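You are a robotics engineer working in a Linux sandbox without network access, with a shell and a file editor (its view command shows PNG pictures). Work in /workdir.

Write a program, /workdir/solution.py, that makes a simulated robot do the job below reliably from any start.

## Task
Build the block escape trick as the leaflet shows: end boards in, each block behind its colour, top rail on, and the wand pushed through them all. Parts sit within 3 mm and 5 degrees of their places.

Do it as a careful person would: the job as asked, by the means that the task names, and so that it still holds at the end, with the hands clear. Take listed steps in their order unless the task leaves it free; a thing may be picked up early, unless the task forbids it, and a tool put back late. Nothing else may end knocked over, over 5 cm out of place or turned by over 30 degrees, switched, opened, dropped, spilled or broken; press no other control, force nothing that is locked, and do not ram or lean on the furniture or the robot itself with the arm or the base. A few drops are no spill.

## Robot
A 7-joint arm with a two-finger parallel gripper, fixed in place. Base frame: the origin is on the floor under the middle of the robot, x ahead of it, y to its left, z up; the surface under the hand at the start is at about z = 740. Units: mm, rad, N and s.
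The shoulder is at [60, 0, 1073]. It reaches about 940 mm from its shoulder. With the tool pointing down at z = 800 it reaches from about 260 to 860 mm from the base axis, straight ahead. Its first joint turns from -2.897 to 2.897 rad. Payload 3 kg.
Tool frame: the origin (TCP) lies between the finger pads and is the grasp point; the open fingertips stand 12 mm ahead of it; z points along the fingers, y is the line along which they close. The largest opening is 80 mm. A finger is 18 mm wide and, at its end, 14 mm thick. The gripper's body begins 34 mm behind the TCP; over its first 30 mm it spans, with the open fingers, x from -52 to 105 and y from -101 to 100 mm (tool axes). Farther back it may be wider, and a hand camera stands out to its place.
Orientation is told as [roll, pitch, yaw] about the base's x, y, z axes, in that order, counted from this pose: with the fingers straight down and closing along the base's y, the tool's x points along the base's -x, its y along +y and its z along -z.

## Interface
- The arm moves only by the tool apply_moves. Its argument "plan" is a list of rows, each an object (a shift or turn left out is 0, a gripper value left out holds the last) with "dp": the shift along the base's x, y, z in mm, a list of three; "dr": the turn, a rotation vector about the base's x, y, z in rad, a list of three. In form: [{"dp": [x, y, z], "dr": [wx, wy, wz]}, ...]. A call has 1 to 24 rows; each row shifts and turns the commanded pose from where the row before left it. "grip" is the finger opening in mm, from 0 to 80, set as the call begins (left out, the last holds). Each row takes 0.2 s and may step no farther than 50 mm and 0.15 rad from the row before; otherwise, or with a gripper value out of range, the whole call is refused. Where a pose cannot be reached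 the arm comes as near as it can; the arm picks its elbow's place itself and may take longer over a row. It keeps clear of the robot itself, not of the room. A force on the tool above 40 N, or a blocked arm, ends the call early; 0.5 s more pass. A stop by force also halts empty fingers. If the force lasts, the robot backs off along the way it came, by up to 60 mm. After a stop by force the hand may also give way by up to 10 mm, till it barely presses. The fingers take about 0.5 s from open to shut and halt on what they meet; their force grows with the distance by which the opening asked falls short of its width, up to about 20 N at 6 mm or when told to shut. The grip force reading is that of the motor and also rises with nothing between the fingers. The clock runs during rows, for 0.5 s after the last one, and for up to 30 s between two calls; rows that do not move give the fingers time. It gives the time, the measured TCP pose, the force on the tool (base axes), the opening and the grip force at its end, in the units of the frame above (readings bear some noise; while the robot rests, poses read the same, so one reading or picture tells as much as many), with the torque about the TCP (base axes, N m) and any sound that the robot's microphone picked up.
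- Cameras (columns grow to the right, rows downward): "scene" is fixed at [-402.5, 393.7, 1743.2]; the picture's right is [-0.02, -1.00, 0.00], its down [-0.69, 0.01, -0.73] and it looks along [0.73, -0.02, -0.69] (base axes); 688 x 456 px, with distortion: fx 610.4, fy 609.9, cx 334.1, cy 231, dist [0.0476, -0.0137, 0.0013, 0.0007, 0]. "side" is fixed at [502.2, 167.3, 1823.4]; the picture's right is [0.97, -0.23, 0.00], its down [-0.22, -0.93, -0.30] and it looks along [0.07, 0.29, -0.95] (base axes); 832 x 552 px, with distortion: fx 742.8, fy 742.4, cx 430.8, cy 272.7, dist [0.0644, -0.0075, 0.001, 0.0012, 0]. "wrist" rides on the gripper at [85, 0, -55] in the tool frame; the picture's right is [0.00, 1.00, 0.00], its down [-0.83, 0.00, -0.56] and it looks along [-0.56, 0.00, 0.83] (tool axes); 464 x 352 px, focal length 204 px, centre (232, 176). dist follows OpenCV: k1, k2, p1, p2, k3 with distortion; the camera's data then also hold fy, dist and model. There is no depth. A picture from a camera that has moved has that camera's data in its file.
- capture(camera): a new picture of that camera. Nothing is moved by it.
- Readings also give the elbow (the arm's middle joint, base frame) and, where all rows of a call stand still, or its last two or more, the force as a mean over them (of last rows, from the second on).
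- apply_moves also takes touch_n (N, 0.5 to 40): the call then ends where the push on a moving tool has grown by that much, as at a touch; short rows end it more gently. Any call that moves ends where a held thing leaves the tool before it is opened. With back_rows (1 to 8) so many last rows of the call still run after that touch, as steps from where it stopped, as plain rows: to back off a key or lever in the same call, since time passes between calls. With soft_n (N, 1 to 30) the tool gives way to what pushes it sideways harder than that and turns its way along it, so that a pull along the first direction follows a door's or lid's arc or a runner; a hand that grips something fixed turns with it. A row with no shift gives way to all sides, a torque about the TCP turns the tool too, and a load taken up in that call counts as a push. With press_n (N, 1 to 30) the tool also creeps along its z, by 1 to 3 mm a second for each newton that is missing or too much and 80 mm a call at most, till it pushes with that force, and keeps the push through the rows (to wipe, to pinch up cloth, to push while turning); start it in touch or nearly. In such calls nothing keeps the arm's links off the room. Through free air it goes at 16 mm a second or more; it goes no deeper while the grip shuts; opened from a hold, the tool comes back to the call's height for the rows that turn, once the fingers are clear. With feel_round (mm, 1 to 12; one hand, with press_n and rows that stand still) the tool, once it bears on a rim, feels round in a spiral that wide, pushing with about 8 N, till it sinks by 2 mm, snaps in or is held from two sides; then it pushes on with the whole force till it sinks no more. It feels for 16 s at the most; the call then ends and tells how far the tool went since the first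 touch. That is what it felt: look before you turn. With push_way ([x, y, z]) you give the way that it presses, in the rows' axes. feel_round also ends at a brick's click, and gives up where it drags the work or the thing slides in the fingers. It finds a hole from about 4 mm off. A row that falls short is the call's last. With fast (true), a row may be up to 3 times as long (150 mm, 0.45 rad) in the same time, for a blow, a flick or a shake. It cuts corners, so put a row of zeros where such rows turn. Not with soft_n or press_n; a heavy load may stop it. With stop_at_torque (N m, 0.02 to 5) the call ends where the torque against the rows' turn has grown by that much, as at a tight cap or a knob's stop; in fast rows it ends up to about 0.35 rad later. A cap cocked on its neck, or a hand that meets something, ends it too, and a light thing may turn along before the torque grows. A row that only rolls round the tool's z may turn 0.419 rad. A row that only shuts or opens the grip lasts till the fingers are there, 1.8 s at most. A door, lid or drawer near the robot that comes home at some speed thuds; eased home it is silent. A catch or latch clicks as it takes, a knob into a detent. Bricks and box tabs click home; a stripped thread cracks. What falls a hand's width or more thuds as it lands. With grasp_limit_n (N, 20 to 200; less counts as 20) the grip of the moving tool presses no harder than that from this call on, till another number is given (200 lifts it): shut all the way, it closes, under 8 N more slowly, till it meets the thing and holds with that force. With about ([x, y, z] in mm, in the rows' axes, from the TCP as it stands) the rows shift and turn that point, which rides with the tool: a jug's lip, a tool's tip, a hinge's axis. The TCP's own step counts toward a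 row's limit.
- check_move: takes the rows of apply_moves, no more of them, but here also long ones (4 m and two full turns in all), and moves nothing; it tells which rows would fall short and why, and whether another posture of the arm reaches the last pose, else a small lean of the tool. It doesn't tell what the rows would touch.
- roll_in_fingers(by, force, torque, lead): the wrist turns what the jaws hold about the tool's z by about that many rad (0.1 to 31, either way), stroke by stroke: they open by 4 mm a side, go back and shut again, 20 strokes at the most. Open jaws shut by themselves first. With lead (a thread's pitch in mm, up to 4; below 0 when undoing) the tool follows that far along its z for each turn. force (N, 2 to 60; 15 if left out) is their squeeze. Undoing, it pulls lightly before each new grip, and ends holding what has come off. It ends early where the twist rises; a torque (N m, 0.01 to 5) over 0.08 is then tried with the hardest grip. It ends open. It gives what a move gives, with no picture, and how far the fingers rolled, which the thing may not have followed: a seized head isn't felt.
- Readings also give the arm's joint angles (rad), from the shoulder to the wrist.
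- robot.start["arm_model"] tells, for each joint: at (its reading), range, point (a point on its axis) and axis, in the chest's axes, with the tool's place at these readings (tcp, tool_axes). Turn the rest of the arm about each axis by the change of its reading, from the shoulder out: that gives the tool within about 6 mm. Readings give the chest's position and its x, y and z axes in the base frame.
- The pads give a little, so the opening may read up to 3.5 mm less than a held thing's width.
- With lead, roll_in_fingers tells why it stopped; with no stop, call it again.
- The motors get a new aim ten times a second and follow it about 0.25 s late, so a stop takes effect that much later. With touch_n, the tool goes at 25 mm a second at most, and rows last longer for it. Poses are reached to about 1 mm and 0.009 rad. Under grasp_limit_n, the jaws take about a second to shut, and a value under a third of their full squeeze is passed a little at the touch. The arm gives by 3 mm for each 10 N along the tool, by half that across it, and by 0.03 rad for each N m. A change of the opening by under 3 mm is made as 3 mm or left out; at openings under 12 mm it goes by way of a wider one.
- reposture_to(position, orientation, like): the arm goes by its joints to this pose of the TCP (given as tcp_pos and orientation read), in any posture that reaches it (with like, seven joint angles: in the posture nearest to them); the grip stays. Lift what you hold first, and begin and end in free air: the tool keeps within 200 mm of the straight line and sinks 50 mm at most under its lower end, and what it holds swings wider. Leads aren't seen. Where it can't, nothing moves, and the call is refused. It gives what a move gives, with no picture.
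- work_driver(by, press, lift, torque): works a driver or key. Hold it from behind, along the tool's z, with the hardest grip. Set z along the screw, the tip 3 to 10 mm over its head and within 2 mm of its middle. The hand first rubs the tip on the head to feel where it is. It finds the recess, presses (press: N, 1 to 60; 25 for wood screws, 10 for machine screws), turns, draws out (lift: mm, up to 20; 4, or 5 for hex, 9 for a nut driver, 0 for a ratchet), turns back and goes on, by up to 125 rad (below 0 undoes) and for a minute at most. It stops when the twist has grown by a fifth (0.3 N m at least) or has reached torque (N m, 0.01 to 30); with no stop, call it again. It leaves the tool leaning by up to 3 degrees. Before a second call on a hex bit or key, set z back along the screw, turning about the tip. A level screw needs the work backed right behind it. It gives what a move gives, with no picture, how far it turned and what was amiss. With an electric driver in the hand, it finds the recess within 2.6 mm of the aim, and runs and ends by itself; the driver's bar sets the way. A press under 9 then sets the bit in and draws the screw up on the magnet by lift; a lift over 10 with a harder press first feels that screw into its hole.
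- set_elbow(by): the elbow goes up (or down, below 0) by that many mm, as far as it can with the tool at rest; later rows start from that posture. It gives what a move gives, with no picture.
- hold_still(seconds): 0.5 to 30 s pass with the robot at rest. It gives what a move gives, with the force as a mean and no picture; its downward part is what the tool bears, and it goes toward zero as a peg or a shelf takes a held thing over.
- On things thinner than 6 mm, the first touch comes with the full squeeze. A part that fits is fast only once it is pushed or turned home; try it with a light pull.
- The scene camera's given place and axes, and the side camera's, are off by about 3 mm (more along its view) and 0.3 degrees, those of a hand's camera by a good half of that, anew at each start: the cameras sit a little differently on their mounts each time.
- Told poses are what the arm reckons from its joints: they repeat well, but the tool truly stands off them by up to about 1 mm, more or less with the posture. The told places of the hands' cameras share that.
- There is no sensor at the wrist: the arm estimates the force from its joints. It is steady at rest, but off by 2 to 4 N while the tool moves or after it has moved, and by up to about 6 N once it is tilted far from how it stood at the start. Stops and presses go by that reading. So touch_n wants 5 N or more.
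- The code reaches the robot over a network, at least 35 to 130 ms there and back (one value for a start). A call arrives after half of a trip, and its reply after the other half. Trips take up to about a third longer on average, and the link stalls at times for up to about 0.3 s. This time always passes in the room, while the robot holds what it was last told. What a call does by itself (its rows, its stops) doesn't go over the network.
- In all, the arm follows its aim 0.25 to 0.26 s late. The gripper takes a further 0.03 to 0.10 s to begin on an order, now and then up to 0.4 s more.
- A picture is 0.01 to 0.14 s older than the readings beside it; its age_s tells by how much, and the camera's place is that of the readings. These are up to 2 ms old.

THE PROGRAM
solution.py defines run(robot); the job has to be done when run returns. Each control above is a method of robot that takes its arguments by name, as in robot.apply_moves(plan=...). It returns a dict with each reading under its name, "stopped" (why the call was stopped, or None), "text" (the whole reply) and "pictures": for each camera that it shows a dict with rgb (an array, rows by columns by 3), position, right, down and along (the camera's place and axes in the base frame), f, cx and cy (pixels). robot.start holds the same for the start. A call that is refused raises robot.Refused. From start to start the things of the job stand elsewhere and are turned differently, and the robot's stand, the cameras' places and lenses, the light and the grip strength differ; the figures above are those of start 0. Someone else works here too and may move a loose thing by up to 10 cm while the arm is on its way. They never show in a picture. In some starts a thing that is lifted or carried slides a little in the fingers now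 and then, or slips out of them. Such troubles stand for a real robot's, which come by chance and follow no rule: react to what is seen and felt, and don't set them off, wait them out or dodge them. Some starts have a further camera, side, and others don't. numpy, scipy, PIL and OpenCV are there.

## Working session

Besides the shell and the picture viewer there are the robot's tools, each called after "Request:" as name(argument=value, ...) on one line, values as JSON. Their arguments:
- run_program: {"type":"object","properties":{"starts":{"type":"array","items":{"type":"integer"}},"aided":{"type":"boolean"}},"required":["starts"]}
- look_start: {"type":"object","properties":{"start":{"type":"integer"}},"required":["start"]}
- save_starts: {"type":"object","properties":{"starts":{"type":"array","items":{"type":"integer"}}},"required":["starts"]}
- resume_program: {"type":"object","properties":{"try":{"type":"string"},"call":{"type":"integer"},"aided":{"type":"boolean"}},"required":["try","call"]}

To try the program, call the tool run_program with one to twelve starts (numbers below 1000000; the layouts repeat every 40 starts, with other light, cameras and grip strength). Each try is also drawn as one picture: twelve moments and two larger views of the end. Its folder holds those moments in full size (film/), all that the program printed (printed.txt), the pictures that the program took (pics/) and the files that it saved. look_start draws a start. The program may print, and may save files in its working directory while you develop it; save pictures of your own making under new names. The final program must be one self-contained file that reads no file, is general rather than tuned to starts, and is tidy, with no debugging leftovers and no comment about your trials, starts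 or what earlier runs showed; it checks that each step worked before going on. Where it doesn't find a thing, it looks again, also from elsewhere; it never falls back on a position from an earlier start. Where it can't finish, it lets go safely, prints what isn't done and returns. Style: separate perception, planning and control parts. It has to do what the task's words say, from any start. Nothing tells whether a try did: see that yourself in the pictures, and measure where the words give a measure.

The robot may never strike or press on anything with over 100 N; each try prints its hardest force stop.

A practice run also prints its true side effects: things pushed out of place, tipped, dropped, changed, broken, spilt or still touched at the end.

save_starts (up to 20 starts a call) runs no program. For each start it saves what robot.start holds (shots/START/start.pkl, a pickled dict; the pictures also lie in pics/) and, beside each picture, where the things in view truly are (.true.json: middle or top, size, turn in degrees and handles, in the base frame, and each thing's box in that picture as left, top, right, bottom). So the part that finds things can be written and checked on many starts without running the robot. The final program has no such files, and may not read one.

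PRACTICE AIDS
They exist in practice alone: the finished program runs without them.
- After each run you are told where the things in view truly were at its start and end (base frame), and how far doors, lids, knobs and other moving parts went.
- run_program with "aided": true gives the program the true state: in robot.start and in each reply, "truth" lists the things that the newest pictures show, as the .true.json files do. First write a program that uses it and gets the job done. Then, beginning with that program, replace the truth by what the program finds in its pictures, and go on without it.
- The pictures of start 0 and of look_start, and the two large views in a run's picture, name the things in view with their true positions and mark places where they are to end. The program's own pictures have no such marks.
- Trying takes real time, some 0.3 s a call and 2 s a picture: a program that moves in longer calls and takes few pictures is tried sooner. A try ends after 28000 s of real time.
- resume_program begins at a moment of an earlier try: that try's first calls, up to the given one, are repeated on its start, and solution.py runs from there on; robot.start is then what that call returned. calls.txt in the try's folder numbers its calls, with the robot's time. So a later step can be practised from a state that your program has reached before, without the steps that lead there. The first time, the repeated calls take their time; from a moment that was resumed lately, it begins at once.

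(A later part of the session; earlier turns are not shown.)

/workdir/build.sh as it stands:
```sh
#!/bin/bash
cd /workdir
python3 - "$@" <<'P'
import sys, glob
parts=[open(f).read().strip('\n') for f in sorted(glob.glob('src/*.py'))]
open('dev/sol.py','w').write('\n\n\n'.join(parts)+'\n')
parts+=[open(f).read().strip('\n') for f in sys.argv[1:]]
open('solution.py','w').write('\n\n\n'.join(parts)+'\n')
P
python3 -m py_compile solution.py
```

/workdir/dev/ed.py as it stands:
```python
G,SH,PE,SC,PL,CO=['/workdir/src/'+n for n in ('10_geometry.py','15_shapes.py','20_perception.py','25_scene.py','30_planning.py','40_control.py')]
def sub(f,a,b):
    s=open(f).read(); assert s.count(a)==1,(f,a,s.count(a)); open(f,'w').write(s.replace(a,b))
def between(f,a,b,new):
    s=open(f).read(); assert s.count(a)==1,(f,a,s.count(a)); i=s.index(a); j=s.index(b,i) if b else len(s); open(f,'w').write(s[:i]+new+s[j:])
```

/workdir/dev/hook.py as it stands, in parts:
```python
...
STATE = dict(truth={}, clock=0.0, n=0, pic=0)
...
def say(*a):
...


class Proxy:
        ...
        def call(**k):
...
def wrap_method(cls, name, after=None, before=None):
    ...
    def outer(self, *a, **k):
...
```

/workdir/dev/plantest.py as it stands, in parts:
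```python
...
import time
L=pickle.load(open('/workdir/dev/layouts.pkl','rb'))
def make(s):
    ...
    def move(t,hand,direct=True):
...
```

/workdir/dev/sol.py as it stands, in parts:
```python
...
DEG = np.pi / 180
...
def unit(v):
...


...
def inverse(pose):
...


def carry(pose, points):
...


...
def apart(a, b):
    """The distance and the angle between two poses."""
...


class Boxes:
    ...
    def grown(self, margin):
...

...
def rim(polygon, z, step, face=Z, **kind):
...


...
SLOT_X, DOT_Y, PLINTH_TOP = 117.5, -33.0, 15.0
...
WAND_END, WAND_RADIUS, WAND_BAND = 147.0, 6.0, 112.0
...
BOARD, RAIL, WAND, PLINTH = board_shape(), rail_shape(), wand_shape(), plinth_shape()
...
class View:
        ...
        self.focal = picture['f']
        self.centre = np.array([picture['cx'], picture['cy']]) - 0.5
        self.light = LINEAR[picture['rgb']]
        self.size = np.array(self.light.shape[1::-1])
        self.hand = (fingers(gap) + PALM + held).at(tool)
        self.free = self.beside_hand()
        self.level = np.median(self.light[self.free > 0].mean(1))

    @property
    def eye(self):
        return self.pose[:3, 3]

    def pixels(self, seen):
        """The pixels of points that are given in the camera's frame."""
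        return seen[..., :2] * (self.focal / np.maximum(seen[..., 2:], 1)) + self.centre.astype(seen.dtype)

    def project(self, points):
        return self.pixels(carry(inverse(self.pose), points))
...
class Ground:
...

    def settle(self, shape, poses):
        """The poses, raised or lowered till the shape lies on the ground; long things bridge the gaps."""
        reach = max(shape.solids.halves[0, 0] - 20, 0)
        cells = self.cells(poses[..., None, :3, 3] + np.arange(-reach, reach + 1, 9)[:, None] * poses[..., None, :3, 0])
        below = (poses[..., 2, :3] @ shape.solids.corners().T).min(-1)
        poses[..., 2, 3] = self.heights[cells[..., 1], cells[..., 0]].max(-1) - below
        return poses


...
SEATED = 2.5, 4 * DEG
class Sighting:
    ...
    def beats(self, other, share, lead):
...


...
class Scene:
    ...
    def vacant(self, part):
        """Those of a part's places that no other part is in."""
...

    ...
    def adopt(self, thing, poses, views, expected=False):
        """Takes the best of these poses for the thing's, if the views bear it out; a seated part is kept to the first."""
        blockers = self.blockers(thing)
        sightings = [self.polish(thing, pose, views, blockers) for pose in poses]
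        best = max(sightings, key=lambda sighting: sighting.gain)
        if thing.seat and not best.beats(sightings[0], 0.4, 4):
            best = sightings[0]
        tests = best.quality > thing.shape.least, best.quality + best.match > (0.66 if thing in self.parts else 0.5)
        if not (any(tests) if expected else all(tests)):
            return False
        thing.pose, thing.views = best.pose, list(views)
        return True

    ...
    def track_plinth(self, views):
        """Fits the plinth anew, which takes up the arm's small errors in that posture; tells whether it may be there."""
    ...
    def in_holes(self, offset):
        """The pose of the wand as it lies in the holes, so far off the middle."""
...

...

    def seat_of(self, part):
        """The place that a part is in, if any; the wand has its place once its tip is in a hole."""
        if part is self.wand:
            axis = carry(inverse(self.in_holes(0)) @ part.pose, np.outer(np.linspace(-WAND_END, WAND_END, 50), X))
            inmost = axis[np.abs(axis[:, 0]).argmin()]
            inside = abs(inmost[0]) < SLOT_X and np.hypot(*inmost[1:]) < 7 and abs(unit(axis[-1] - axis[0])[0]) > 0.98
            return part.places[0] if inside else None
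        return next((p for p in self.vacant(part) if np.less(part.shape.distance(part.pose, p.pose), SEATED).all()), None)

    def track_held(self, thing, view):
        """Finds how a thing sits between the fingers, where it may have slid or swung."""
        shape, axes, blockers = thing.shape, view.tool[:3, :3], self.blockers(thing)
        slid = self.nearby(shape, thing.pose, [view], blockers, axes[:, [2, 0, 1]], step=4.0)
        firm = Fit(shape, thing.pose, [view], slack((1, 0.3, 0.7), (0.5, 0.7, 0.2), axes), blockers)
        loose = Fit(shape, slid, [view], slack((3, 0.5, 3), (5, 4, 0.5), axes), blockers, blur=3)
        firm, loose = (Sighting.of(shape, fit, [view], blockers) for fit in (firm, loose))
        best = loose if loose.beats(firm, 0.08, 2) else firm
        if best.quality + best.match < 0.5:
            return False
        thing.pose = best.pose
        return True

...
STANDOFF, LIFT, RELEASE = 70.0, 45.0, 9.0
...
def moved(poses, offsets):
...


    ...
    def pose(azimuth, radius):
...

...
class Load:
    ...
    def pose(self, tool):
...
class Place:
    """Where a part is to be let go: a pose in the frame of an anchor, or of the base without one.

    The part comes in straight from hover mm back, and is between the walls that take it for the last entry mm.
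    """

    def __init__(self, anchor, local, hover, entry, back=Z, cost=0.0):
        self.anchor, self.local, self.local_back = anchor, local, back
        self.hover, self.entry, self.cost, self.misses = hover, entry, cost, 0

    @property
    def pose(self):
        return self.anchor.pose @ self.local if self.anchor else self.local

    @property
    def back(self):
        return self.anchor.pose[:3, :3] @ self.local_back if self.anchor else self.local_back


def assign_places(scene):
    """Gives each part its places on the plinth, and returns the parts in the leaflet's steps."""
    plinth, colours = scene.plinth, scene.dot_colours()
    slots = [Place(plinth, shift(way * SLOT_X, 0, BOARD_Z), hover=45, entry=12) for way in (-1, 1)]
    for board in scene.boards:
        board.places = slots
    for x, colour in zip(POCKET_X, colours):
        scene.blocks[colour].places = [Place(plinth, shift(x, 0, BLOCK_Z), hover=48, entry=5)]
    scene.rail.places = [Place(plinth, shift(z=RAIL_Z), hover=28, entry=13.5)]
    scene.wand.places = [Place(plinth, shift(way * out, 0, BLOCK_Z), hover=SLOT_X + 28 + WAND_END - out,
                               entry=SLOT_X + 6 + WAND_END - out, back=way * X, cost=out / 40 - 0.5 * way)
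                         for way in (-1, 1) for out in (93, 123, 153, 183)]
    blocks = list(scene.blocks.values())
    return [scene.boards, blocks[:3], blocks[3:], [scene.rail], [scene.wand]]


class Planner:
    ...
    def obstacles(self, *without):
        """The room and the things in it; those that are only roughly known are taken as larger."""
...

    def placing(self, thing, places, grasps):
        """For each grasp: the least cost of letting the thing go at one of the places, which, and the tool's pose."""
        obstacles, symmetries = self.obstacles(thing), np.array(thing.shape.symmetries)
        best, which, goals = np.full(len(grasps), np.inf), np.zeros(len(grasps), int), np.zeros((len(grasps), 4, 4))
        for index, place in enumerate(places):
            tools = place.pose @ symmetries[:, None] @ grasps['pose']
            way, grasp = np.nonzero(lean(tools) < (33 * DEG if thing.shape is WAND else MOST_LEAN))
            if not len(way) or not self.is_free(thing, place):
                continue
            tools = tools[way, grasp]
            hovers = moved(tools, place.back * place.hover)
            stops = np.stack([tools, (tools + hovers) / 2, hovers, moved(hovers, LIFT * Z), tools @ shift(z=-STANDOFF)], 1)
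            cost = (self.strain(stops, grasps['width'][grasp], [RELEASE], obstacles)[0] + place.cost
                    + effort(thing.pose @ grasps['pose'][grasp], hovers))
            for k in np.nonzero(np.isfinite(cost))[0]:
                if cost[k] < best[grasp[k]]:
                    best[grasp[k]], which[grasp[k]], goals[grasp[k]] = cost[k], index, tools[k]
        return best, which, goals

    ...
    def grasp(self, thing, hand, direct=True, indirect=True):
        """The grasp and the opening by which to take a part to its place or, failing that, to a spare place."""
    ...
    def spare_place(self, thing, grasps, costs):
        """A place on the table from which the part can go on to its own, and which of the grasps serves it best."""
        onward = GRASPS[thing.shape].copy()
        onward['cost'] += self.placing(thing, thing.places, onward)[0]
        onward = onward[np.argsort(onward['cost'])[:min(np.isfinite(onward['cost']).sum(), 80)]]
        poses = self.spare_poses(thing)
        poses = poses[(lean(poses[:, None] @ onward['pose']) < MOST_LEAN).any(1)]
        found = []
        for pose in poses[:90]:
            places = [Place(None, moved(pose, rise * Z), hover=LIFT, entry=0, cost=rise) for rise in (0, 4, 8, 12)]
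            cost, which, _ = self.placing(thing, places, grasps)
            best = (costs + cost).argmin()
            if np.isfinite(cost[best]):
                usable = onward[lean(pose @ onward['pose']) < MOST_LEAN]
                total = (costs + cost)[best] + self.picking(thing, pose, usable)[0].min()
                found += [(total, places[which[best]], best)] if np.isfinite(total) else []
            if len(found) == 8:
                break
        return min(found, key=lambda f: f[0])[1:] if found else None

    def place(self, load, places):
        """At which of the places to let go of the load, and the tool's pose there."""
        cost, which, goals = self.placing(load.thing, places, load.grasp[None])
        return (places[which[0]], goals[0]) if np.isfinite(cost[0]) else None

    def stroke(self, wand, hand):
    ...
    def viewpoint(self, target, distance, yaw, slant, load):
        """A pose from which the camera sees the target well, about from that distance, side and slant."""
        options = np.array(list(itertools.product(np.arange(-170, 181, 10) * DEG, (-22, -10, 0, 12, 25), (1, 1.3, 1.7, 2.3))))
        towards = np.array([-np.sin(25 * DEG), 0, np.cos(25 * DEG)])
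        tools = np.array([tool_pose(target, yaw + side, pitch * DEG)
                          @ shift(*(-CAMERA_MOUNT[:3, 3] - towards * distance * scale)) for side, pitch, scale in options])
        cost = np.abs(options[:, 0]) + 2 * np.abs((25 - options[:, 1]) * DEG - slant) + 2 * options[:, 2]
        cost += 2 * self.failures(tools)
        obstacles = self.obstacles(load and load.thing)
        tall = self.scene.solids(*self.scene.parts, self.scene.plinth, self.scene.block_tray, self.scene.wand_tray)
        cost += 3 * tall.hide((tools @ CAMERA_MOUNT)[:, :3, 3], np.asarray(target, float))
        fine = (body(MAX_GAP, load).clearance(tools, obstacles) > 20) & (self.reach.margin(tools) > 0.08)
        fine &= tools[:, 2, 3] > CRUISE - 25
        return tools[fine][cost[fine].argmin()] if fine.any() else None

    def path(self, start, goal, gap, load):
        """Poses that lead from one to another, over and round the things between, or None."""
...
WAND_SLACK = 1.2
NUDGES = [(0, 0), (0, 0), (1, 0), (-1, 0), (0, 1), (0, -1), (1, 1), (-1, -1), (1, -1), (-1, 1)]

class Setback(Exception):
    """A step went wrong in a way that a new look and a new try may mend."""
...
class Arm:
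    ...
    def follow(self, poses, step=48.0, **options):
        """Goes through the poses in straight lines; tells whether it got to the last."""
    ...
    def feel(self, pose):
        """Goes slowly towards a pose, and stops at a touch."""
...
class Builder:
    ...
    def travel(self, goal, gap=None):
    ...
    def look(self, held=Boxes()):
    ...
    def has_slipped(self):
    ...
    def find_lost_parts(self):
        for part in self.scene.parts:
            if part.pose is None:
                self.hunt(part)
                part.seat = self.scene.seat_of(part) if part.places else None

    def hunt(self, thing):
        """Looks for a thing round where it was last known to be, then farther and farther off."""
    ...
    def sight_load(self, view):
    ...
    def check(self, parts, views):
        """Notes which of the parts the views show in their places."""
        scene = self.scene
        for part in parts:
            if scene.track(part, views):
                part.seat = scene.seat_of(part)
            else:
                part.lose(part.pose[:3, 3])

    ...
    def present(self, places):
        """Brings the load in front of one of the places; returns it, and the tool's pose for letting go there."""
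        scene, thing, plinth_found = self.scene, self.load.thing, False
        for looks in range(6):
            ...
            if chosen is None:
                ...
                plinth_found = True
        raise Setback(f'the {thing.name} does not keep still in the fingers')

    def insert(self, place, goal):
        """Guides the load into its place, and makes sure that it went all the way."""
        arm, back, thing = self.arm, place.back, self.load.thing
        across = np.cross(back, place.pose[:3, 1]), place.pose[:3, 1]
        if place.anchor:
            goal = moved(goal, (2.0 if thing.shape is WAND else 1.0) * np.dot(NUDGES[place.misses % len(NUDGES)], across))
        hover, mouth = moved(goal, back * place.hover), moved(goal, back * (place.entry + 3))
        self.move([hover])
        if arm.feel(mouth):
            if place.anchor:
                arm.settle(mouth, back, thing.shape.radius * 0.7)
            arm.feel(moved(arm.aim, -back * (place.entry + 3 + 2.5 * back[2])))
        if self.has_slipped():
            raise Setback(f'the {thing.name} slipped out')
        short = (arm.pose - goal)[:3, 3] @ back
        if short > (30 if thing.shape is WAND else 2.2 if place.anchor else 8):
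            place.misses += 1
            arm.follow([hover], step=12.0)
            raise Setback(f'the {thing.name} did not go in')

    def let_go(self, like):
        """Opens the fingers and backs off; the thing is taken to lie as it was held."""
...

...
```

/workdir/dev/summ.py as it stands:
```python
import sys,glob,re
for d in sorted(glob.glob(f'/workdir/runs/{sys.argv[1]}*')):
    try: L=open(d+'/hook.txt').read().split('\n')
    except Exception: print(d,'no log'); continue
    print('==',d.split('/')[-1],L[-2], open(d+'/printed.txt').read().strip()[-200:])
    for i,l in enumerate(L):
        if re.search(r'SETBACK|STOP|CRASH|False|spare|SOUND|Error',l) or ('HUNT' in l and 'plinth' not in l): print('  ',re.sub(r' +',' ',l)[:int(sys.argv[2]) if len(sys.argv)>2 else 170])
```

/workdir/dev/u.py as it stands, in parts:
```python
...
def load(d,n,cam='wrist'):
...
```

```bash
cd /workdir; cat > /tmp/e1.py <<'E'
import sys; sys.path.insert(0,'/workdir/dev')
from ed import *
sub(SC,'''if the views bear it out; a seated part is kept to the first."""''','''if the views bear it out; a pose in its place counts for more."""''')
sub(SC,'''        best = max(sightings, key=lambda sighting: sighting.gain)
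        if thing.seat and not best.beats(sightings[0], 0.4, 4):
            best = sightings[0]
''','''        best = max(sightings, key=lambda one: one.gain * (1.5 if self.seat_of(thing, one.pose) else 1.0))
''')
between(SC,'    def seat_of(','    def track_held','''    def seat_of(self, part, pose):
        """The place that a part is in at this pose, if any; the wand has its place once its tip is in a hole."""
        if part is self.wand and part.places:
            axis = carry(inverse(self.in_holes(0)) @ pose, np.outer(np.linspace(-WAND_END, WAND_END, 50), X))
            inmost = axis[np.abs(axis[:, 0]).argmin()]
            inside = abs(inmost[0]) < SLOT_X and np.hypot(*inmost[1:]) < 7 and abs(unit(axis[-1] - axis[0])[0]) > 0.98
            return part.places[0] if inside else None
        return next((p for p in self.vacant(part) if np.less(part.shape.distance(pose, p.pose), SEATED).all()), None)

''')
sub(CO,"part.seat = self.scene.seat_of(part) if part.places else None","part.seat = self.scene.seat_of(part, part.pose)")
sub(CO,"part.seat = scene.seat_of(part)\n","part.seat = scene.seat_of(part, part.pose)\n")
sub(CO,'''    def settle(self''','''    def ease_in(self, way):
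        """Presses lightly that way, and feels round for an opening where the load bears on a rim."""
        self.call(self.robot.apply_moves, plan=[{'dp': [0, 0, 0]}] * 2, press_n=6, feel_round=3, push_way=way.tolist())
        self.aim = self.pose

    def settle(self''')
between(CO,"        scene, thing, plinth_found = self.scene","        raise Setback(f'the {thing.name} does not keep",'''        thing, plinth_sought = self.load.thing, False
        for looks in range(6):
            thing.pose = self.load.pose(self.arm.pose)
            chosen = self.planner.place(self.load, places)
            if chosen is None:
                return None
            place, goal = chosen
            hover = moved(goal, place.back * place.hover)
            distance, angle = apart(hover, self.arm.aim)
            if looks and distance < 15 and angle < 10 * DEG:
                return chosen
            self.travel(hover)
            view = self.look()
            self.sight_load(view)
            if place.anchor and (not self.scene.track_plinth([view]) or place.misses == 3) and not plinth_sought:
                self.hunt(self.scene.plinth)
                plinth_sought = True
''')
between(CO,"    def insert(self","    def let_go",'''    def insert(self, place, goal):
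        """Guides the load into its place, and makes sure that it went all the way."""
        arm, back, thing = self.arm, place.back, self.load.thing
        across = np.cross(back, place.pose[:3, 1]), place.pose[:3, 1]
        goal = moved(goal, np.dot(NUDGES[place.misses % len(NUDGES)], across))
        hover, mouth = moved(goal, back * place.hover), moved(goal, back * (place.entry + 3))
        self.move([hover])
        if arm.feel(mouth):
            if place.anchor:
                arm.settle(mouth, back, thing.shape.radius * 0.7)
            arm.feel(moved(arm.aim, -back * (place.entry + 3 + 2.5 * back[2])))
        if place.anchor and place.leeway / 2 < (arm.pose - goal)[:3, 3] @ back < place.entry + 4 and thing.shape is not WAND:
            arm.ease_in(-back)
        if self.has_slipped():
            raise Setback(f'the {thing.name} slipped out')
        if (arm.pose - goal)[:3, 3] @ back > place.leeway:
            place.misses += 1
            arm.follow([hover], step=12.0)
            raise Setback(f'the {thing.name} did not go in')

''')
sub(CO,"NUDGES = [(0, 0), (0, 0), (1, 0), (-1, 0), (0, 1), (0, -1), (1, 1), (-1, -1), (1, -1), (-1, 1)]","NUDGES = 1.5 * np.array([(0, 0), (0, 0), (1, 0), (-1, 0), (0, 1), (0, -1), (1, 1), (-1, -1), (1, -1), (-1, 1)])")
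between(PL,"    The part comes in straight","    @property\n    def pose",'''    The part comes in straight from hover mm back, and is between the walls that take it for the last entry mm.
    It may stop short by the leeway.
    """

    def __init__(self, anchor, local, hover, entry, leeway=2.2, back=Z, cost=0.0):
        self.anchor, self.local, self.local_back = anchor, local, back
        self.hover, self.entry, self.leeway, self.cost, self.misses = hover, entry, leeway, cost, 0

''')
sub(PL,"entry=SLOT_X + 6 + WAND_END - out, back=way * X,","entry=SLOT_X + 6 + WAND_END - out, leeway=30, back=way * X,")
sub(PL,"hover=LIFT, entry=0, cost=rise)","hover=LIFT, entry=0, leeway=8, cost=rise)")
sub(PL,'''    def placing(self, thing, places, grasps):''','''    def placing(self, thing, places, grasps, grace=0.0):''')
sub(PL,"obstacles, symmetries = self.obstacles(thing), np","obstacles, symmetries = self.obstacles(thing).grown(-grace), np")
sub(PL,'''        """At which of the places to let go of the load, and the tool's pose there."""
        cost, which, goals = self.placing(load.thing, places, load.grasp[None])
        return (places[which[0]], goals[0]) if np.isfinite(cost[0]) else None
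''','''        """At which of the places to let go of the load, and the tool's pose there; at need the fingers may graze."""
        for grace in (0.0, 1.0):
            cost, which, goals = self.placing(load.thing, places, load.grasp[None], grace)
            if np.isfinite(cost[0]):
                return places[which[0]], goals[0]
        return None
''')
sub(PL,'''        towards = np.array([-np.sin(25 * DEG), 0, np.cos(25 * DEG)])
''','''        towards = unit(np.array([-np.sin(25 * DEG), 0.5 if load else 0.0, np.cos(25 * DEG)]))
''')
E
python3 /tmp/e1.py; cat >> dev/hook.py <<'E'
wrap_method(Arm, 'ease_in', lambda a, r, c, way: say('   EASE', (a.pose - c)[:3, 3], str(STATE['reply']['stopped'])[18:70]), lambda a, way: a.pose)
E
./build.sh dev/hook.py; cd dev; python3 plantest.py 5 | tail -3
```

```text
  top rail       w38 gap52 at[50.  0.  6.] pick r719 tw109 p0 ro0 place r480 tw91 p0 ro0 0 paths 14 12 t=0.5
  wand           w12 gap26 at[-60.   1.   4.] pick r644 tw101 p0 ro10 place r519 tw68 p0 ro-0 93 paths 8 21 t=2.4
     wand stroke gap26 at[147.   0.   4.] r558 tw59 p10 ro0 to 0 path 4
```

Request:
run_program(starts=[14,22,23,45], aided=true)

```text
start 14: the program ran to its end; ended at 531 s after 328 calls; force stops 0; side effects: none; picture: runs/014_start14/film.png
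truly, at the start (base frame, mm): weighted plinth middle [564.0, -81.0, 755.0], turned 5.0 degrees; green block middle [628.0, 173.0, 762.0], turned -99.0 degrees; red block middle [560.0, 111.0, 762.0], turned -88.0 degrees; yellow block middle [632.0, 239.0, 762.0], turned -178.0 degrees; purple block middle [568.0, 243.0, 762.0], turned -94.0 degrees; orange block middle [624.0, 107.0, 762.0], turned -4.0 degrees; blue block middle [564.0, 177.0, 762.0], turned -4.0 degrees; end board middle [697.0, 209.0, 774.0], turned -94.0 degrees; end board middle [692.0, 129.0, 774.0], turned -94.0 degrees; top rail middle [742.0, -390.0, 762.0], turned -90.0 degrees; black wand middle [692.0, -390.0, 762.0], turned -90.0 degrees; block tray middle [630.0, 173.0, 746.0], turned -94.0 degrees
truly, at the end (base frame, mm): weighted plinth middle [548.0, -81.0, 755.0], turned 4.0 degrees; green block middle [459.0, -88.0, 781.0], turned -176.0 degrees; red block middle [494.0, -85.0, 781.0], turned -176.0 degrees; yellow block middle [530.0, -82.0, 781.0], turned 4.0 degrees; purple block middle [566.0, -80.0, 781.0], turned -176.0 degrees; orange block middle [602.0, -77.0, 781.0], turned 5.0 degrees; blue block middle [638.0, -74.0, 781.0], turned 4.0 degrees; end board middle [665.0, -72.0, 786.0], turned -176.0 degrees; end board middle [431.0, -90.0, 786.0], turned -175.0 degrees; top rail middle [548.0, -81.0, 807.0], turned 5.0 degrees; black wand middle [548.0, -81.0, 780.0], turned 4.0 degrees; block tray middle [630.0, 173.0, 746.0], turned -94.0 degrees; block escape leaflet middle [897.0, -95.0, 873.0], turned -90.0 degrees; wand tray middle [721.0, -390.0, 751.0], turned -90.0 degrees

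start 22: the program ran to its end; ended at 486 s after 294 calls; force stops 0; side effects: none; picture: runs/014_start22/film.png
truly, at the start (base frame, mm): weighted plinth middle [620.0, 297.0, 755.0], turned -36.0 degrees; green block middle [396.0, 638.0, 762.0], turned -54.0 degrees; red block middle [391.0, 546.0, 762.0], turned -43.0 degrees; yellow block middle [352.0, 687.0, 762.0], turned -133.0 degrees; purple block middle [311.0, 642.0, 762.0], turned 86.0 degrees; orange block middle [439.0, 588.0, 762.0], turned 41.0 degrees; blue block middle [348.0, 595.0, 762.0], turned 41.0 degrees; end board middle [419.0, 712.0, 774.0], turned -49.0 degrees; end board middle [472.0, 652.0, 774.0], turned -49.0 degrees; top rail middle [889.0, 292.0, 762.0], turned -48.0 degrees; black wand middle [852.0, 259.0, 762.0], turned -48.0 degrees; block tray middle [397.0, 639.0, 746.0], turned -49.0 degrees
truly, at the end (base frame, mm): weighted plinth middle [624.0, 294.0, 755.0], turned -35.0 degrees; green block middle [551.0, 347.0, 781.0], turned -35.0 degrees; red block middle [580.0, 326.0, 781.0], turned -35.0 degrees; yellow block middle [610.0, 305.0, 781.0], turned 145.0 degrees; purple block middle [639.0, 284.0, 781.0], turned -35.0 degrees; orange block middle [669.0, 263.0, 781.0], turned -36.0 degrees; blue block middle [698.0, 242.0, 781.0], turned -36.0 degrees; end board middle [529.0, 362.0, 786.0], turned -36.0 degrees; end board middle [719.0, 226.0, 786.0], turned -35.0 degrees; top rail middle [624.0, 295.0, 807.0], turned -35.0 degrees; black wand middle [621.0, 297.0, 780.0], turned -35.0 degrees; wand tray middle [872.0, 278.0, 751.0], turned -48.0 degrees

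start 23: the program ran to its end; ended at 410 s after 250 calls; force stops 0; side effects: none; picture: runs/014_start23/film.png
truly, at the start (base frame, mm): weighted plinth middle [406.0, 429.0, 755.0], turned -130.0 degrees; green block middle [244.0, 702.0, 762.0], turned -44.0 degrees; red block middle [239.0, 601.0, 762.0], turned -42.0 degrees; yellow block middle [193.0, 744.0, 762.0], turned -123.0 degrees; purple block middle [152.0, 695.0, 762.0], turned -39.0 degrees; orange block middle [285.0, 671.0, 762.0], turned 163.0 degrees; blue block middle [203.0, 653.0, 762.0], turned 51.0 degrees; end board middle [255.0, 780.0, 774.0], turned -39.0 degrees; end board middle [317.0, 729.0, 774.0], turned -39.0 degrees; top rail middle [730.0, 390.0, 762.0], turned -45.0 degrees; black wand middle [694.0, 355.0, 762.0], turned -45.0 degrees; wand tray middle [714.0, 375.0, 751.0], turned -45.0 degrees; block escape leaflet middle [614.0, 727.0, 873.0], turned -43.0 degrees; block tray middle [245.0, 704.0, 746.0], turned -39.0 degrees
truly, at the end (base frame, mm): weighted plinth middle [406.0, 428.0, 755.0], turned -130.0 degrees; green block middle [463.0, 498.0, 781.0], turned -130.0 degrees; red block middle [440.0, 470.0, 781.0], turned -130.0 degrees; yellow block middle [418.0, 443.0, 781.0], turned -130.0 degrees; purple block middle [395.0, 415.0, 781.0], turned -130.0 degrees; orange block middle [372.0, 387.0, 781.0], turned -130.0 degrees; blue block middle [349.0, 359.0, 781.0], turned 50.0 degrees; end board middle [481.0, 519.0, 786.0], turned -130.0 degrees; end board middle [331.0, 338.0, 787.0], turned -130.0 degrees; top rail middle [407.0, 429.0, 807.0], turned 50.0 degrees; black wand middle [407.0, 429.0, 780.0], turned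 51.0 degrees; block tray middle [245.0, 704.0, 746.0], turned -39.0 degrees; block escape leaflet middle [614.0, 727.0, 873.0], turned -43.0 degrees; wand tray middle [715.0, 376.0, 751.0], turned -45.0 degrees

start 45: the program ran to its end; ended at 369 s after 231 calls; force stops 0; side effects: none; picture: runs/014_start45/film.png
truly, at the start (base frame, mm): weighted plinth middle [539.0, 54.0, 755.0], turned 91.0 degrees; green block middle [629.0, 366.0, 762.0], turned 142.0 degrees; red block middle [571.0, 313.0, 762.0], turned -87.0 degrees; yellow block middle [641.0, 442.0, 762.0], turned -177.0 degrees; purple block middle [577.0, 445.0, 762.0], turned -93.0 degrees; orange block middle [635.0, 310.0, 762.0], turned -3.0 degrees; blue block middle [574.0, 379.0, 762.0], turned -3.0 degrees; end board middle [707.0, 413.0, 774.0], turned -93.0 degrees; end board middle [703.0, 333.0, 774.0], turned -93.0 degrees; top rail middle [745.0, -167.0, 762.0], turned -89.0 degrees; black wand middle [695.0, -168.0, 762.0], turned -89.0 degrees
truly, at the end (base frame, mm): weighted plinth middle [539.0, 54.0, 755.0], turned 91.0 degrees; green block middle [540.0, -36.0, 781.0], turned 91.0 degrees; red block middle [540.0, 0.0, 781.0], turned -89.0 degrees; yellow block middle [540.0, 36.0, 781.0], turned 91.0 degrees; purple block middle [539.0, 72.0, 781.0], turned -89.0 degrees; orange block middle [539.0, 108.0, 781.0], turned -89.0 degrees; blue block middle [538.0, 144.0, 781.0], turned -89.0 degrees; end board middle [538.0, 171.0, 786.0], turned -89.0 degrees; end board middle [541.0, -63.0, 786.0], turned -89.0 degrees; top rail middle [538.0, 54.0, 807.0], turned -89.0 degrees; black wand middle [540.0, 54.0, 780.0], turned -89.0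 degrees; wand tray middle [723.0, -167.0, 751.0], turned -89.0 degrees; block tray middle [640.0, 376.0, 746.0], turned -93.0 degrees; block escape leaflet middle [895.0, 130.0, 873.0], turned -90.0 degrees
```

```bash
cd /workdir; python3 dev/summ.py 014 200; grep -h EASE runs/014*/hook.txt | cut -c1-150; echo; sed -n '/SEIZE wand/,$p' runs/014_start22/hook.txt | cut -c1-230
```

```text
== 014_start14 [531s c328 p69] cpu 39 
   [136s c72 p19] STOP stopped in row 2: it sank and bears again, or is held from two sides; the commanded pose is now the measured one [] [545.9, -83.1, 790.8] [-0.3, 0.8, -1.2] 31.8 [0.527, 0.569, -0.7
   [137s c73 p19] SETBACK in insert : the yellow block did not go in felt [ 1.9 -1.2 -4.1] [0.1 0.1 0. ] [0.3, 0.4, 2.2] gap 31.8
   [139s c74 p19] STOP None ['out of reach, approached as far as the arm can: row 1'] [546.4, -84.8, 835.4] [-0.5, 0.1, -0.6] 31.8 [0.108, 0.33, -0.316, 2.323, 0.578, 0.675, 0.798]
   [151s c81 p20] STOP stopped in row 2: it sank and bears again, or is held from two sides; the commanded pose is now the measured one [] [542.1, -85.7, 790.3] [1.3, 1.8, 0.7] 31.8 [0.073, 0.433, -0.26,
   [166s c93 p23] plinth False [ 0. 0. -0.] [-0. 0. 0.] q0.20 err [2.4 1.3 0.1] 0.1
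   [188s c104 p26] STOP stopped in row 2: it sank and bears again, or is held from two sides; the commanded pose is now the measured one [] [538.7, -85.9, 790.1] [-0.4, -0.2, 0.7] 31.4 [0.209, 0.417, -0.
   [200s c116 p29] plinth False [-0. -0. 0.] [-0. 0. -0.] q0.13 err [ 3.6 -0.4 -0.1] 0.2
   [266s c156 p38] STOP stopped in row 2: it sank and bears again, or is held from two sides; the commanded pose is now the measured one [] [461.6, -91.8, 787.4] [0.3, -0.1, 0.3] 31.4 [0.379, 0.332, -0.4
   [268s c159 p39] plinth False [ 0. -0. 0.] [ 0. 0. -0.] q0.16 err [4.3 0.1 0.3] 0.2
   [281s c168 p41] plinth False [ 0. -0. 0.] [ 0. 0. -0.] q0.12 err [4.3 0.1 0.3] 0.2
   [322s c194 p47] STOP stopped in row 2: it sank and bears again, or is held from two sides; the commanded pose is now the measured one [] [603.1, -79.5, 787.4] [-0.1, 0.7, 0.6] 31.4 [0.658, 0.709, -0.7
   [348s c210 p50] STOP stopped in row 2: it sank and bears again, or is held from two sides; the commanded pose is now the measured one [] [566.0, -83.0, 786.6] [-1.3, 1.7, -0.3] 31.4 [0.661, 0.627, -0.
== 014_start22 [486s c294 p63] cpu 45 
   [119s c60 p17] STOP stopped in row 3: the held thing left the tool; the commanded pose is now the measured one [] [351.2, 687.3, 815.8] [-1.3, 0.6, 0.4] 0.0 [1.222, 0.942, -0.072, 1.288, 0.072, 0.911,
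   [119s c60 p17] SETBACK in move : the arm was stopped on its way 
   [120s c61 p17] HUNT yellow block
   [136s c73 p20] STOP stopped in row 1: the held thing left the tool; the commanded pose is now the measured one [] [352.2, 686.7, 820.6] [-0.4, -0.5, 0.0] 0.0 [1.213, 0.935, -0.061, 1.288, 0.058, 0.923
   [136s c73 p20] SETBACK in move : the arm was stopped on its way 
   [137s c74 p20] HUNT yellow block
   [293s c183 p42] INSERT r546 tw86 p-20 ro0 spare end [ 0.3 -0.5 -0.4] [-0.3 0.3 -0.2] touch [-1.0, 0.1, 1.3]
   [329s c199 p44] STOP stopped in row 2: it sank and bears again, or is held from two sides; the commanded pose is now the measured one [] [633.9, 287.1, 785.9] [0.4, -0.3, -0.2] 31.7 [0.517, 0.705, -0.
   [369s c219 p49] INSERT r540 tw7 p-9 ro13 spare end [-0.8 1.2 -2.2] [-0.4 -0.1 -0.2] None [-0.9, -0.2, -1.4]
   [422s c256 p55] SETBACK in insert : the wand did not go in felt [-110.1 0.8 -19.6] [-0. 0.1 -0. ] [-0.9, -0.2, -0.8] gap 10.8
   [438s c266 p57] plinth False [ 0.7 -0.7 0. ] [-0. 0. 0.] q-0.08 err [-3.3 2.1 0. ] -0.6
   [476s c289 p61] plinth False [0. 0. 0.] [0. 0. 0.] q0.13 err [-3.3 2.1 0. ] -0.6
== 014_start23 [409s c250 p52] cpu 36 
   [82s c36 p12] STOP stopped in row 2: it sank and bears again, or is held from two sides; the commanded pose is now the measured one [] [480.8, 519.1, 791.3] [-0.7, -0.2, 1.3] 43.5 [1.115, 0.73, -0.22,
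   [267s c162 p36] STOP stopped in row 2: it sank and bears again, or is held from two sides; the commanded pose is now the measured one [] [394.0, 414.0, 786.2] [-0.7, 1.2, 2.4] 31.7 [1.159, 0.496, -0.2
   [382s c235 p49] SETBACK in seize : the wand could not be gripped felt [-2.3 -0.8 -0.5] [ 0. -0.1 -0.2] [-0.1, 1.0, 1.6] gap 26.6
== 014_start45 [369s c231 p51] cpu 39 
   [255s c158 p37] INSERT r644 tw187 p-0 ro-0 spare end [ 0.4 0.6 -0.2] [ 0.3 -0.1 0.3] touch [-2.1, 0.4, 0.6]
[136s c72 p19]    EASE [0.6 2.1 0.2] it sank and bears again, or is held from two sides; 
[151s c81 p20]    EASE [-3.8 -1.7  0.1] it sank and bears again, or is held from two sides; 
[188s c104 p26]    EASE [-5.6 -0.2 -4.1] it sank and bears again, or is held from two sides; 
[266s c156 p38]    EASE [-5.9 -0.1 -4.1] it sank and bears again, or is held from two sides; 
[322s c194 p47]    EASE [-2.9  0.4 -3.9] it sank and bears again, or is held from two sides; 
[348s c210 p50]    EASE [-1.9 -0.1 -3.8] it sank and bears again, or is held from two sides; 
[398s c231 p55]    EASE [  3.1   2.3 -13.6] 
[329s c199 p44]    EASE [-0.1  0.  -3.2] it sank and bears again, or is held from two sides; 
[82s c36 p12]    EASE [ -0.1  -0.3 -10.9] it sank and bears again, or is held from two sides; 
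[267s c162 p36]    EASE [-0.5 -1.6 -3.7] it sank and bears again, or is held from two sides; 

[408s c246 p54] SEIZE wand w12 gap18 at [5.7 0.7 3.9] r830 tw112 p10 ro-10 read 10.8 off [-0.1  0.   0.7] [-0.   0.2  0. ]
[415s c250 p55]   held wand True [ 0.1  0.1 -0.3] [-0.1 -0.2  0.2] q27/0.44 err [ 1.6 -1.4 -0.1] 0.4 tilt18
[415s c250 p55]   plinth True [-0.  0.  0.] [-0.  0.  0.] q0.00 err [ 0.5  0.1 -0. ] 0.4
[422s c256 p55] SETBACK in insert : the wand did not go in felt [-110.1    0.8  -19.6] [-0.   0.1 -0. ] [-0.9, -0.2, -0.8] gap 10.8
[426s c259 p56]   held wand True [-0.   0.2 -0. ] [ 0.1 -0.  -0.1] q26/0.43 err [ 1.7 -1.7 -0.4] 0.3 tilt18
[426s c259 p56]   plinth True [-0.  0.  0.] [-0.  0.  0.] q0.00 err [-3.5  3.1 -0. ] -0.6
[435s c263 p56] INSERT r581 tw102 p10 ro-0 mouth [ 0.2 -0.1 -0.2] [ 0.2 -0.2  0.1] -> [ 0.2 -0.1 -0.2] [ 0.2 -0.2  0.1] n0 end [-0.4 -0.3 -0.6] [ 0.2 -0.1  0. ] None [-0.9, -0.5, -2.3]
[438s c266 p57]   plinth False [ 0.7 -0.7  0. ] [-0.  0.  0.] q-0.08 err [-3.3  2.1  0. ] -0.6
[438s c266 p57]   track wand True [ 2.1  0.6 -0.6] [-0.  -0.1 -0.3] q43/0.40 err [ 3.8 -3.4 -0.3] 0.2 tilt23 OFFSET -151.3
[440s c268 p58]   track wand True [-3.7  0.9 -0.4] [ 0.  -0.1  0.2] q43/0.52 err [ 1.4 -0.5 -0.6] 0.4 tilt23 OFFSET -155.0
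[445s c271 p58] SEIZE wand w12 gap26 at [-146.7    0.     3.9] r569 tw88 p10 ro-0 read 10.9 off [-0.6  0.   0.1] [ 0. -0.  0.]
[452s c275 p58] PUSHED to -79.1 felt [-78.3  -0.  -14.4] [0.2 0.1 0.4] [0.4, -1.1, 0.6] gap 10.9
[454s c277 p59]   track wand True [-0.6  0.1 -0.3] [ 0.  -0.   0.3] q37/0.48 err [-0.2 -0.5 -0.9] -0.3 tilt23 OFFSET -79.7
[458s c280 p59] SEIZE wand w12 gap26 at [-146.7    0.     3.9] r569 tw96 p10 ro0 read 10.7 off [-0.5  0.   0.8] [ 0.  -0.3  0. ]
[466s c284 p59] PUSHED to 0.4 felt [-0.2 -0.9  1.3] [-0.  -0.3 -0.5] [-0.8, 0.7, 0.1] gap 10.7
[466s c284 p59] INSPECT
[476s c289 p61]   plinth False [0. 0. 0.] [0. 0. 0.] q0.13 err [-3.3  2.1  0. ] -0.6
[476s c289 p61] HUNT plinth
[486s c294 p63] locate plinth True [624.8 293.5 754.7] q232/0.50 err [ 0.8 -0.5 -0.3] -0.7
[486s c294 p63]   track end board True [-0.1 -0.7  0. ] [0.  0.  0.6] q17/0.20 err [ 0.1 -0.   0.1] 1.0 SEAT [-0.2 -0.1  0.5] [ 0.  -0.   0.7]
[486s c294 p63]   track end board True [-1.   0.6 -0. ] [ 0. -0.  1.] q12/0.14 err [1.2 0.  0.1] 1.4 SEAT [-0.6  0.8  0.3] [ 0.1 -0.1  2.1]
[486s c294 p63]   track top rail True [-0.5  0.9  0.1] [ 0.  -0.1 -0. ] q191/0.53 err [ 0.3 -0.6 -0.4] -0.3 SEAT [-0.9  0.4  0.1] [ 0.  -0.   0.4]
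[486s c294 p63]   track wand True [0. 0. 0.] [-0.  0.  0.] q-1/-0.06 err [ 4.1 -3.7 -0.8] -0.7 tilt22 OFFSET 0.4
[486s c294 p63] cpu 45
```

```bash
cd /workdir; sed -n '/SEIZE top rail/,$p' runs/014_start14/hook.txt | cut -c1-230
```

```text
[370s c223 p54] SEIZE top rail w38 gap52 at [-0.   0.   6.5] r786 tw-60 p-0 ro0 read 37.4 off [ 0.5  0.  -0.8] [ 0.  -0.1  0. ]
[377s c227 p55]   held top rail True [-0.  -0.3  1.1] [-0.   0.1 -0.3] q31/0.54 err [ 1.3 -0.7 -1.1] -0.2
[377s c227 p55]   plinth True [ 0.   0.3 -0. ] [ 0. -0. -0.] q-0.04 err [-1.2 -0.6  0. ] 0.1
[398s c231 p55]    EASE [  3.1   2.3 -13.6] 
[398s c231 p55] INSERT r495 tw15 p0 ro0 mouth [-0.2  0.3 -0.8] [-0.1 -0.  -0.1] -> [-0.2  0.3 -0.8] [-0.1 -0.  -0.1] n0 end [ 3.1  2.2 -0.6] [-0.  -0.4 -1.8] None [-0.2, -0.5, 5.1]
[402s c234 p56]   plinth True [-0.2  1.8 -0.2] [ 0.  -0.  -0.4] q0.38 err [-0.5 -0.8 -0.2] 0.7
[402s c234 p56]   track top rail True [ 2.   0.1 -0.4] [ 0.  -0.2 -1. ] q60/0.54 err [ 0.5 -0.6 -0.9] -0.3 SEAT [ 2.   0.1 -0.4] [ 0.  -0.2 -1. ]
[406s c236 p57]   track wand True [-0.6 -0.7  0.1] [-0.   0.2 -0.1] q55/0.37 err [-0.1 -0.4 -0.7] -0.1 
[411s c239 p57] SEIZE wand w12 gap26 at [-5.  -0.7  3.9] r746 tw-59 p0 ro-10 read 10.7 off [0.9 0.  2.2] [0.  0.5 0. ]
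[418s c243 p58]   held wand True [-0.   0.2  0.5] [ 0.  -0.2  0. ] q40/0.55 err [-0.3 -0.5 -0.4] 0.1 tilt45
[418s c243 p58]   plinth True [0. 0. 0.] [-0. -0. -0.] q0.00 err [-0.5 -0.8 -0.2] 0.7
[426s c248 p58] INSERT r324 tw22 p0 ro30 mouth [ 0.5 -0.3  2.1] [0.1 0.4 0.8] -> [ 0.  -0.  -0.1] [0.1 0.  0.1] n2 end [-1.6  0.4 -0.2] [-0.1  0.1 -0. ] None [-0.5, 0.8, 0.7]
[429s c251 p59]   plinth True [-0.3  0.2  0.2] [-0.  -0.  -0.1] q0.03 err [-0.8 -0.6 -0. ] 0.6
[429s c251 p59]   track wand True [ 0.3 -2.1 -0.9] [ 0.  -0.   2.9] q48/0.58 err [-0.4 -2.5  3.5] 2.5 tilt45 OFFSET -184.3
[431s c253 p60]   track wand True [-0.2  1.8 -3.9] [-0.  -0.3 -2.2] q65/0.56 err [-0.8 -0.7 -0.4] 0.4 tilt45 OFFSET -184.5
[436s c256 p60] SEIZE wand w12 gap26 at [-30.   -0.7   3.9] r291 tw25 p0 ro10 read 10.4 off [0.4 0.  1.6] [-0.   0.4 -0. ]
[442s c260 p60] PUSHED to -157.4 felt [10.1  0.5  2.1] [-0.   0.1  1.2] [-0.4, 1.7, 2.1] gap 10.4
[443s c262 p61]   track wand True [ 0.4 -0.  -0.5] [ 0.  -0.1  0.5] q58/0.57 err [-0.3 -0.3 -0.1] 0.1 tilt45 OFFSET -156.9
[447s c265 p61] SEIZE wand w12 gap26 at [-30.   -0.7   3.9] r316 tw23 p0 ro10 read 10.4 off [ 0.3 -0.  -0.1] [-0.   0.3 -0. ]
[453s c269 p61] PUSHED to -125.4 felt [ 0.1  0.5 -0.1] [-0.   0.3 -0.1] [-0.4, 1.2, -0.4] gap 10.4
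[454s c271 p62]   track wand True [ 0.6  1.2 -1.3] [ 0.  -0.3  0. ] q49/0.48 err [-0.3  0.5 -1.9] 0.6 tilt45 OFFSET -124.8
[458s c274 p62] SEIZE wand w12 gap26 at [-60.   -0.7   3.9] r318 tw22 p-0 ro10 read 10.4 off [-0.7 -0.  -0.4] [-0.   0.3 -0. ]
[463s c278 p62] PUSHED to -100.1 felt [-0.4  0.8  0.3] [ 0.2  0.2 -0.2] [-0.6, 0.7, -1.8] gap 10.4
[465s c280 p63]   track wand True [-0.3  0.8  0.1] [-0.  -0.  -0.2] q36/0.41 err [-1.   0.1 -0.5] 0.4 tilt45 OFFSET -100.4
[470s c283 p63] SEIZE wand w12 gap26 at [-146.    -1.4    3.8] r263 tw27 p0 ro20 read 10.4 off [-1.5  0.  -0. ] [0.  0.2 0. ]
[477s c287 p63] PUSHED to -20.7 felt [-0.8  0.6  0.3] [ 0.2  0.4 -0.3] [-0.5, 0.2, -0.8] gap 10.4
[479s c289 p64]   track wand True [-0.1  0.4  0.1] [-0.   0.  -0.2] q24/0.54 err [-0.6  0.1 -0.4] 0.4 tilt45 OFFSET -20.8
[484s c292 p64] SEIZE wand w12 gap26 at [-146.7   -0.7    3.9] r334 tw19 p-10 ro10 read 10.4 off [-0.8 -0.   0.8] [ 0.   0.1 -0. ]
[488s c296 p64] PUSHED to -8.3 felt [-0.8  0.6  0.9] [ 0.1  0.2 -0.1] [-1.4, 0.7, -1.6] gap 10.4
[490s c298 p65]   track wand True [-1.1  0.1  0. ] [-0.   0.  -0.2] q20/0.54 err [-2.2 -0.2 -0.5] 0.4 tilt45 OFFSET -9.3
[494s c301 p65] SEIZE wand w12 gap26 at [-146.7   -0.7    3.9] r345 tw19 p-10 ro10 read 10.4 off [-0.8 -0.   0.2] [ 0.   0.2 -0. ]
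[499s c305 p65] PUSHED to -7.4 felt [-0.9  0.9  0.2] [ 0.1  0.2 -0.1] [-0.8, 2.3, 0.1] gap 10.4
[500s c307 p66]   track wand True [ 0.1 -0.   0. ] [-0.   0.  -0.5] q21/0.54 err [-2.1 -0.2 -0.5] 0.1 tilt45 OFFSET -7.3
[504s c310 p66] SEIZE wand w12 gap26 at [-146.7   -0.7    3.9] r347 tw18 p-10 ro10 read 10.7 off [-1.1 -0.   0. ] [ 0.   0.2 -0. ]
[508s c314 p66] PUSHED to -5.8 felt [-1.1  0.6  0.3] [ 0.2  0.2 -0.1] [-1.0, 1.2, 1.5] gap 10.7
[512s c316 p67]   track wand True [ 0. -0.  0.] [-0.  0.  0.] q0/0.00 err [-1.6 -1.1 -0.5] 0.6 tilt45 OFFSET -5.8
[516s c319 p67] SEIZE wand w12 gap26 at [147.4   0.    3.8] r634 tw11 p20 ro0 read 10.7 off [-1.4  0.  -0.4] [0.  0.1 0. ]
[521s c323 p67] PUSHED to -0.8 felt [-0.5  0.6 -0.8] [ 0.   0.1 -0.3] [-0.4, -1.2, -0.4] gap 10.7
[521s c323 p67] INSPECT
[531s c328 p69]   plinth True [ 0.1 -0.6  0.1] [ 0.   0.  -0.2] q0.40 err [-0.7 -1.2  0.1] 0.5
[531s c328 p69]   track end board True [-0.1 -0.2  0.1] [ 0.  -0.  -0.5] q23/0.27 err [-0.2 -0.8  0.3] 0.5 SEAT [0.3 0.3 0.2] [-0.  -0.1  0.1]
[531s c328 p69]   track end board True [-0.4  0.6 -0.1] [-0.   0.   0.6] q25/0.30 err [-0.7 -0.8  0.3] -0.2 SEAT [0.2 0.6 0.2] [-0.1  0.2  0.3]
[531s c328 p69]   track top rail True [-2.   0.6  0.2] [-0.4  0.2  1.1] q158/0.43 err [-0.6 -0.6 -0.4] -0.4 SEAT [ 0.1  0.7 -0.2] [-0.4 -0.   0.1]
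[531s c328 p69]   track wand True [-0.  0.  0.] [-0.  0.  0.] q3/0.17 err [-1.5 -1.3 -0.4] 0.5 tilt45 OFFSET -0.8
[531s c328 p69] cpu 39
```

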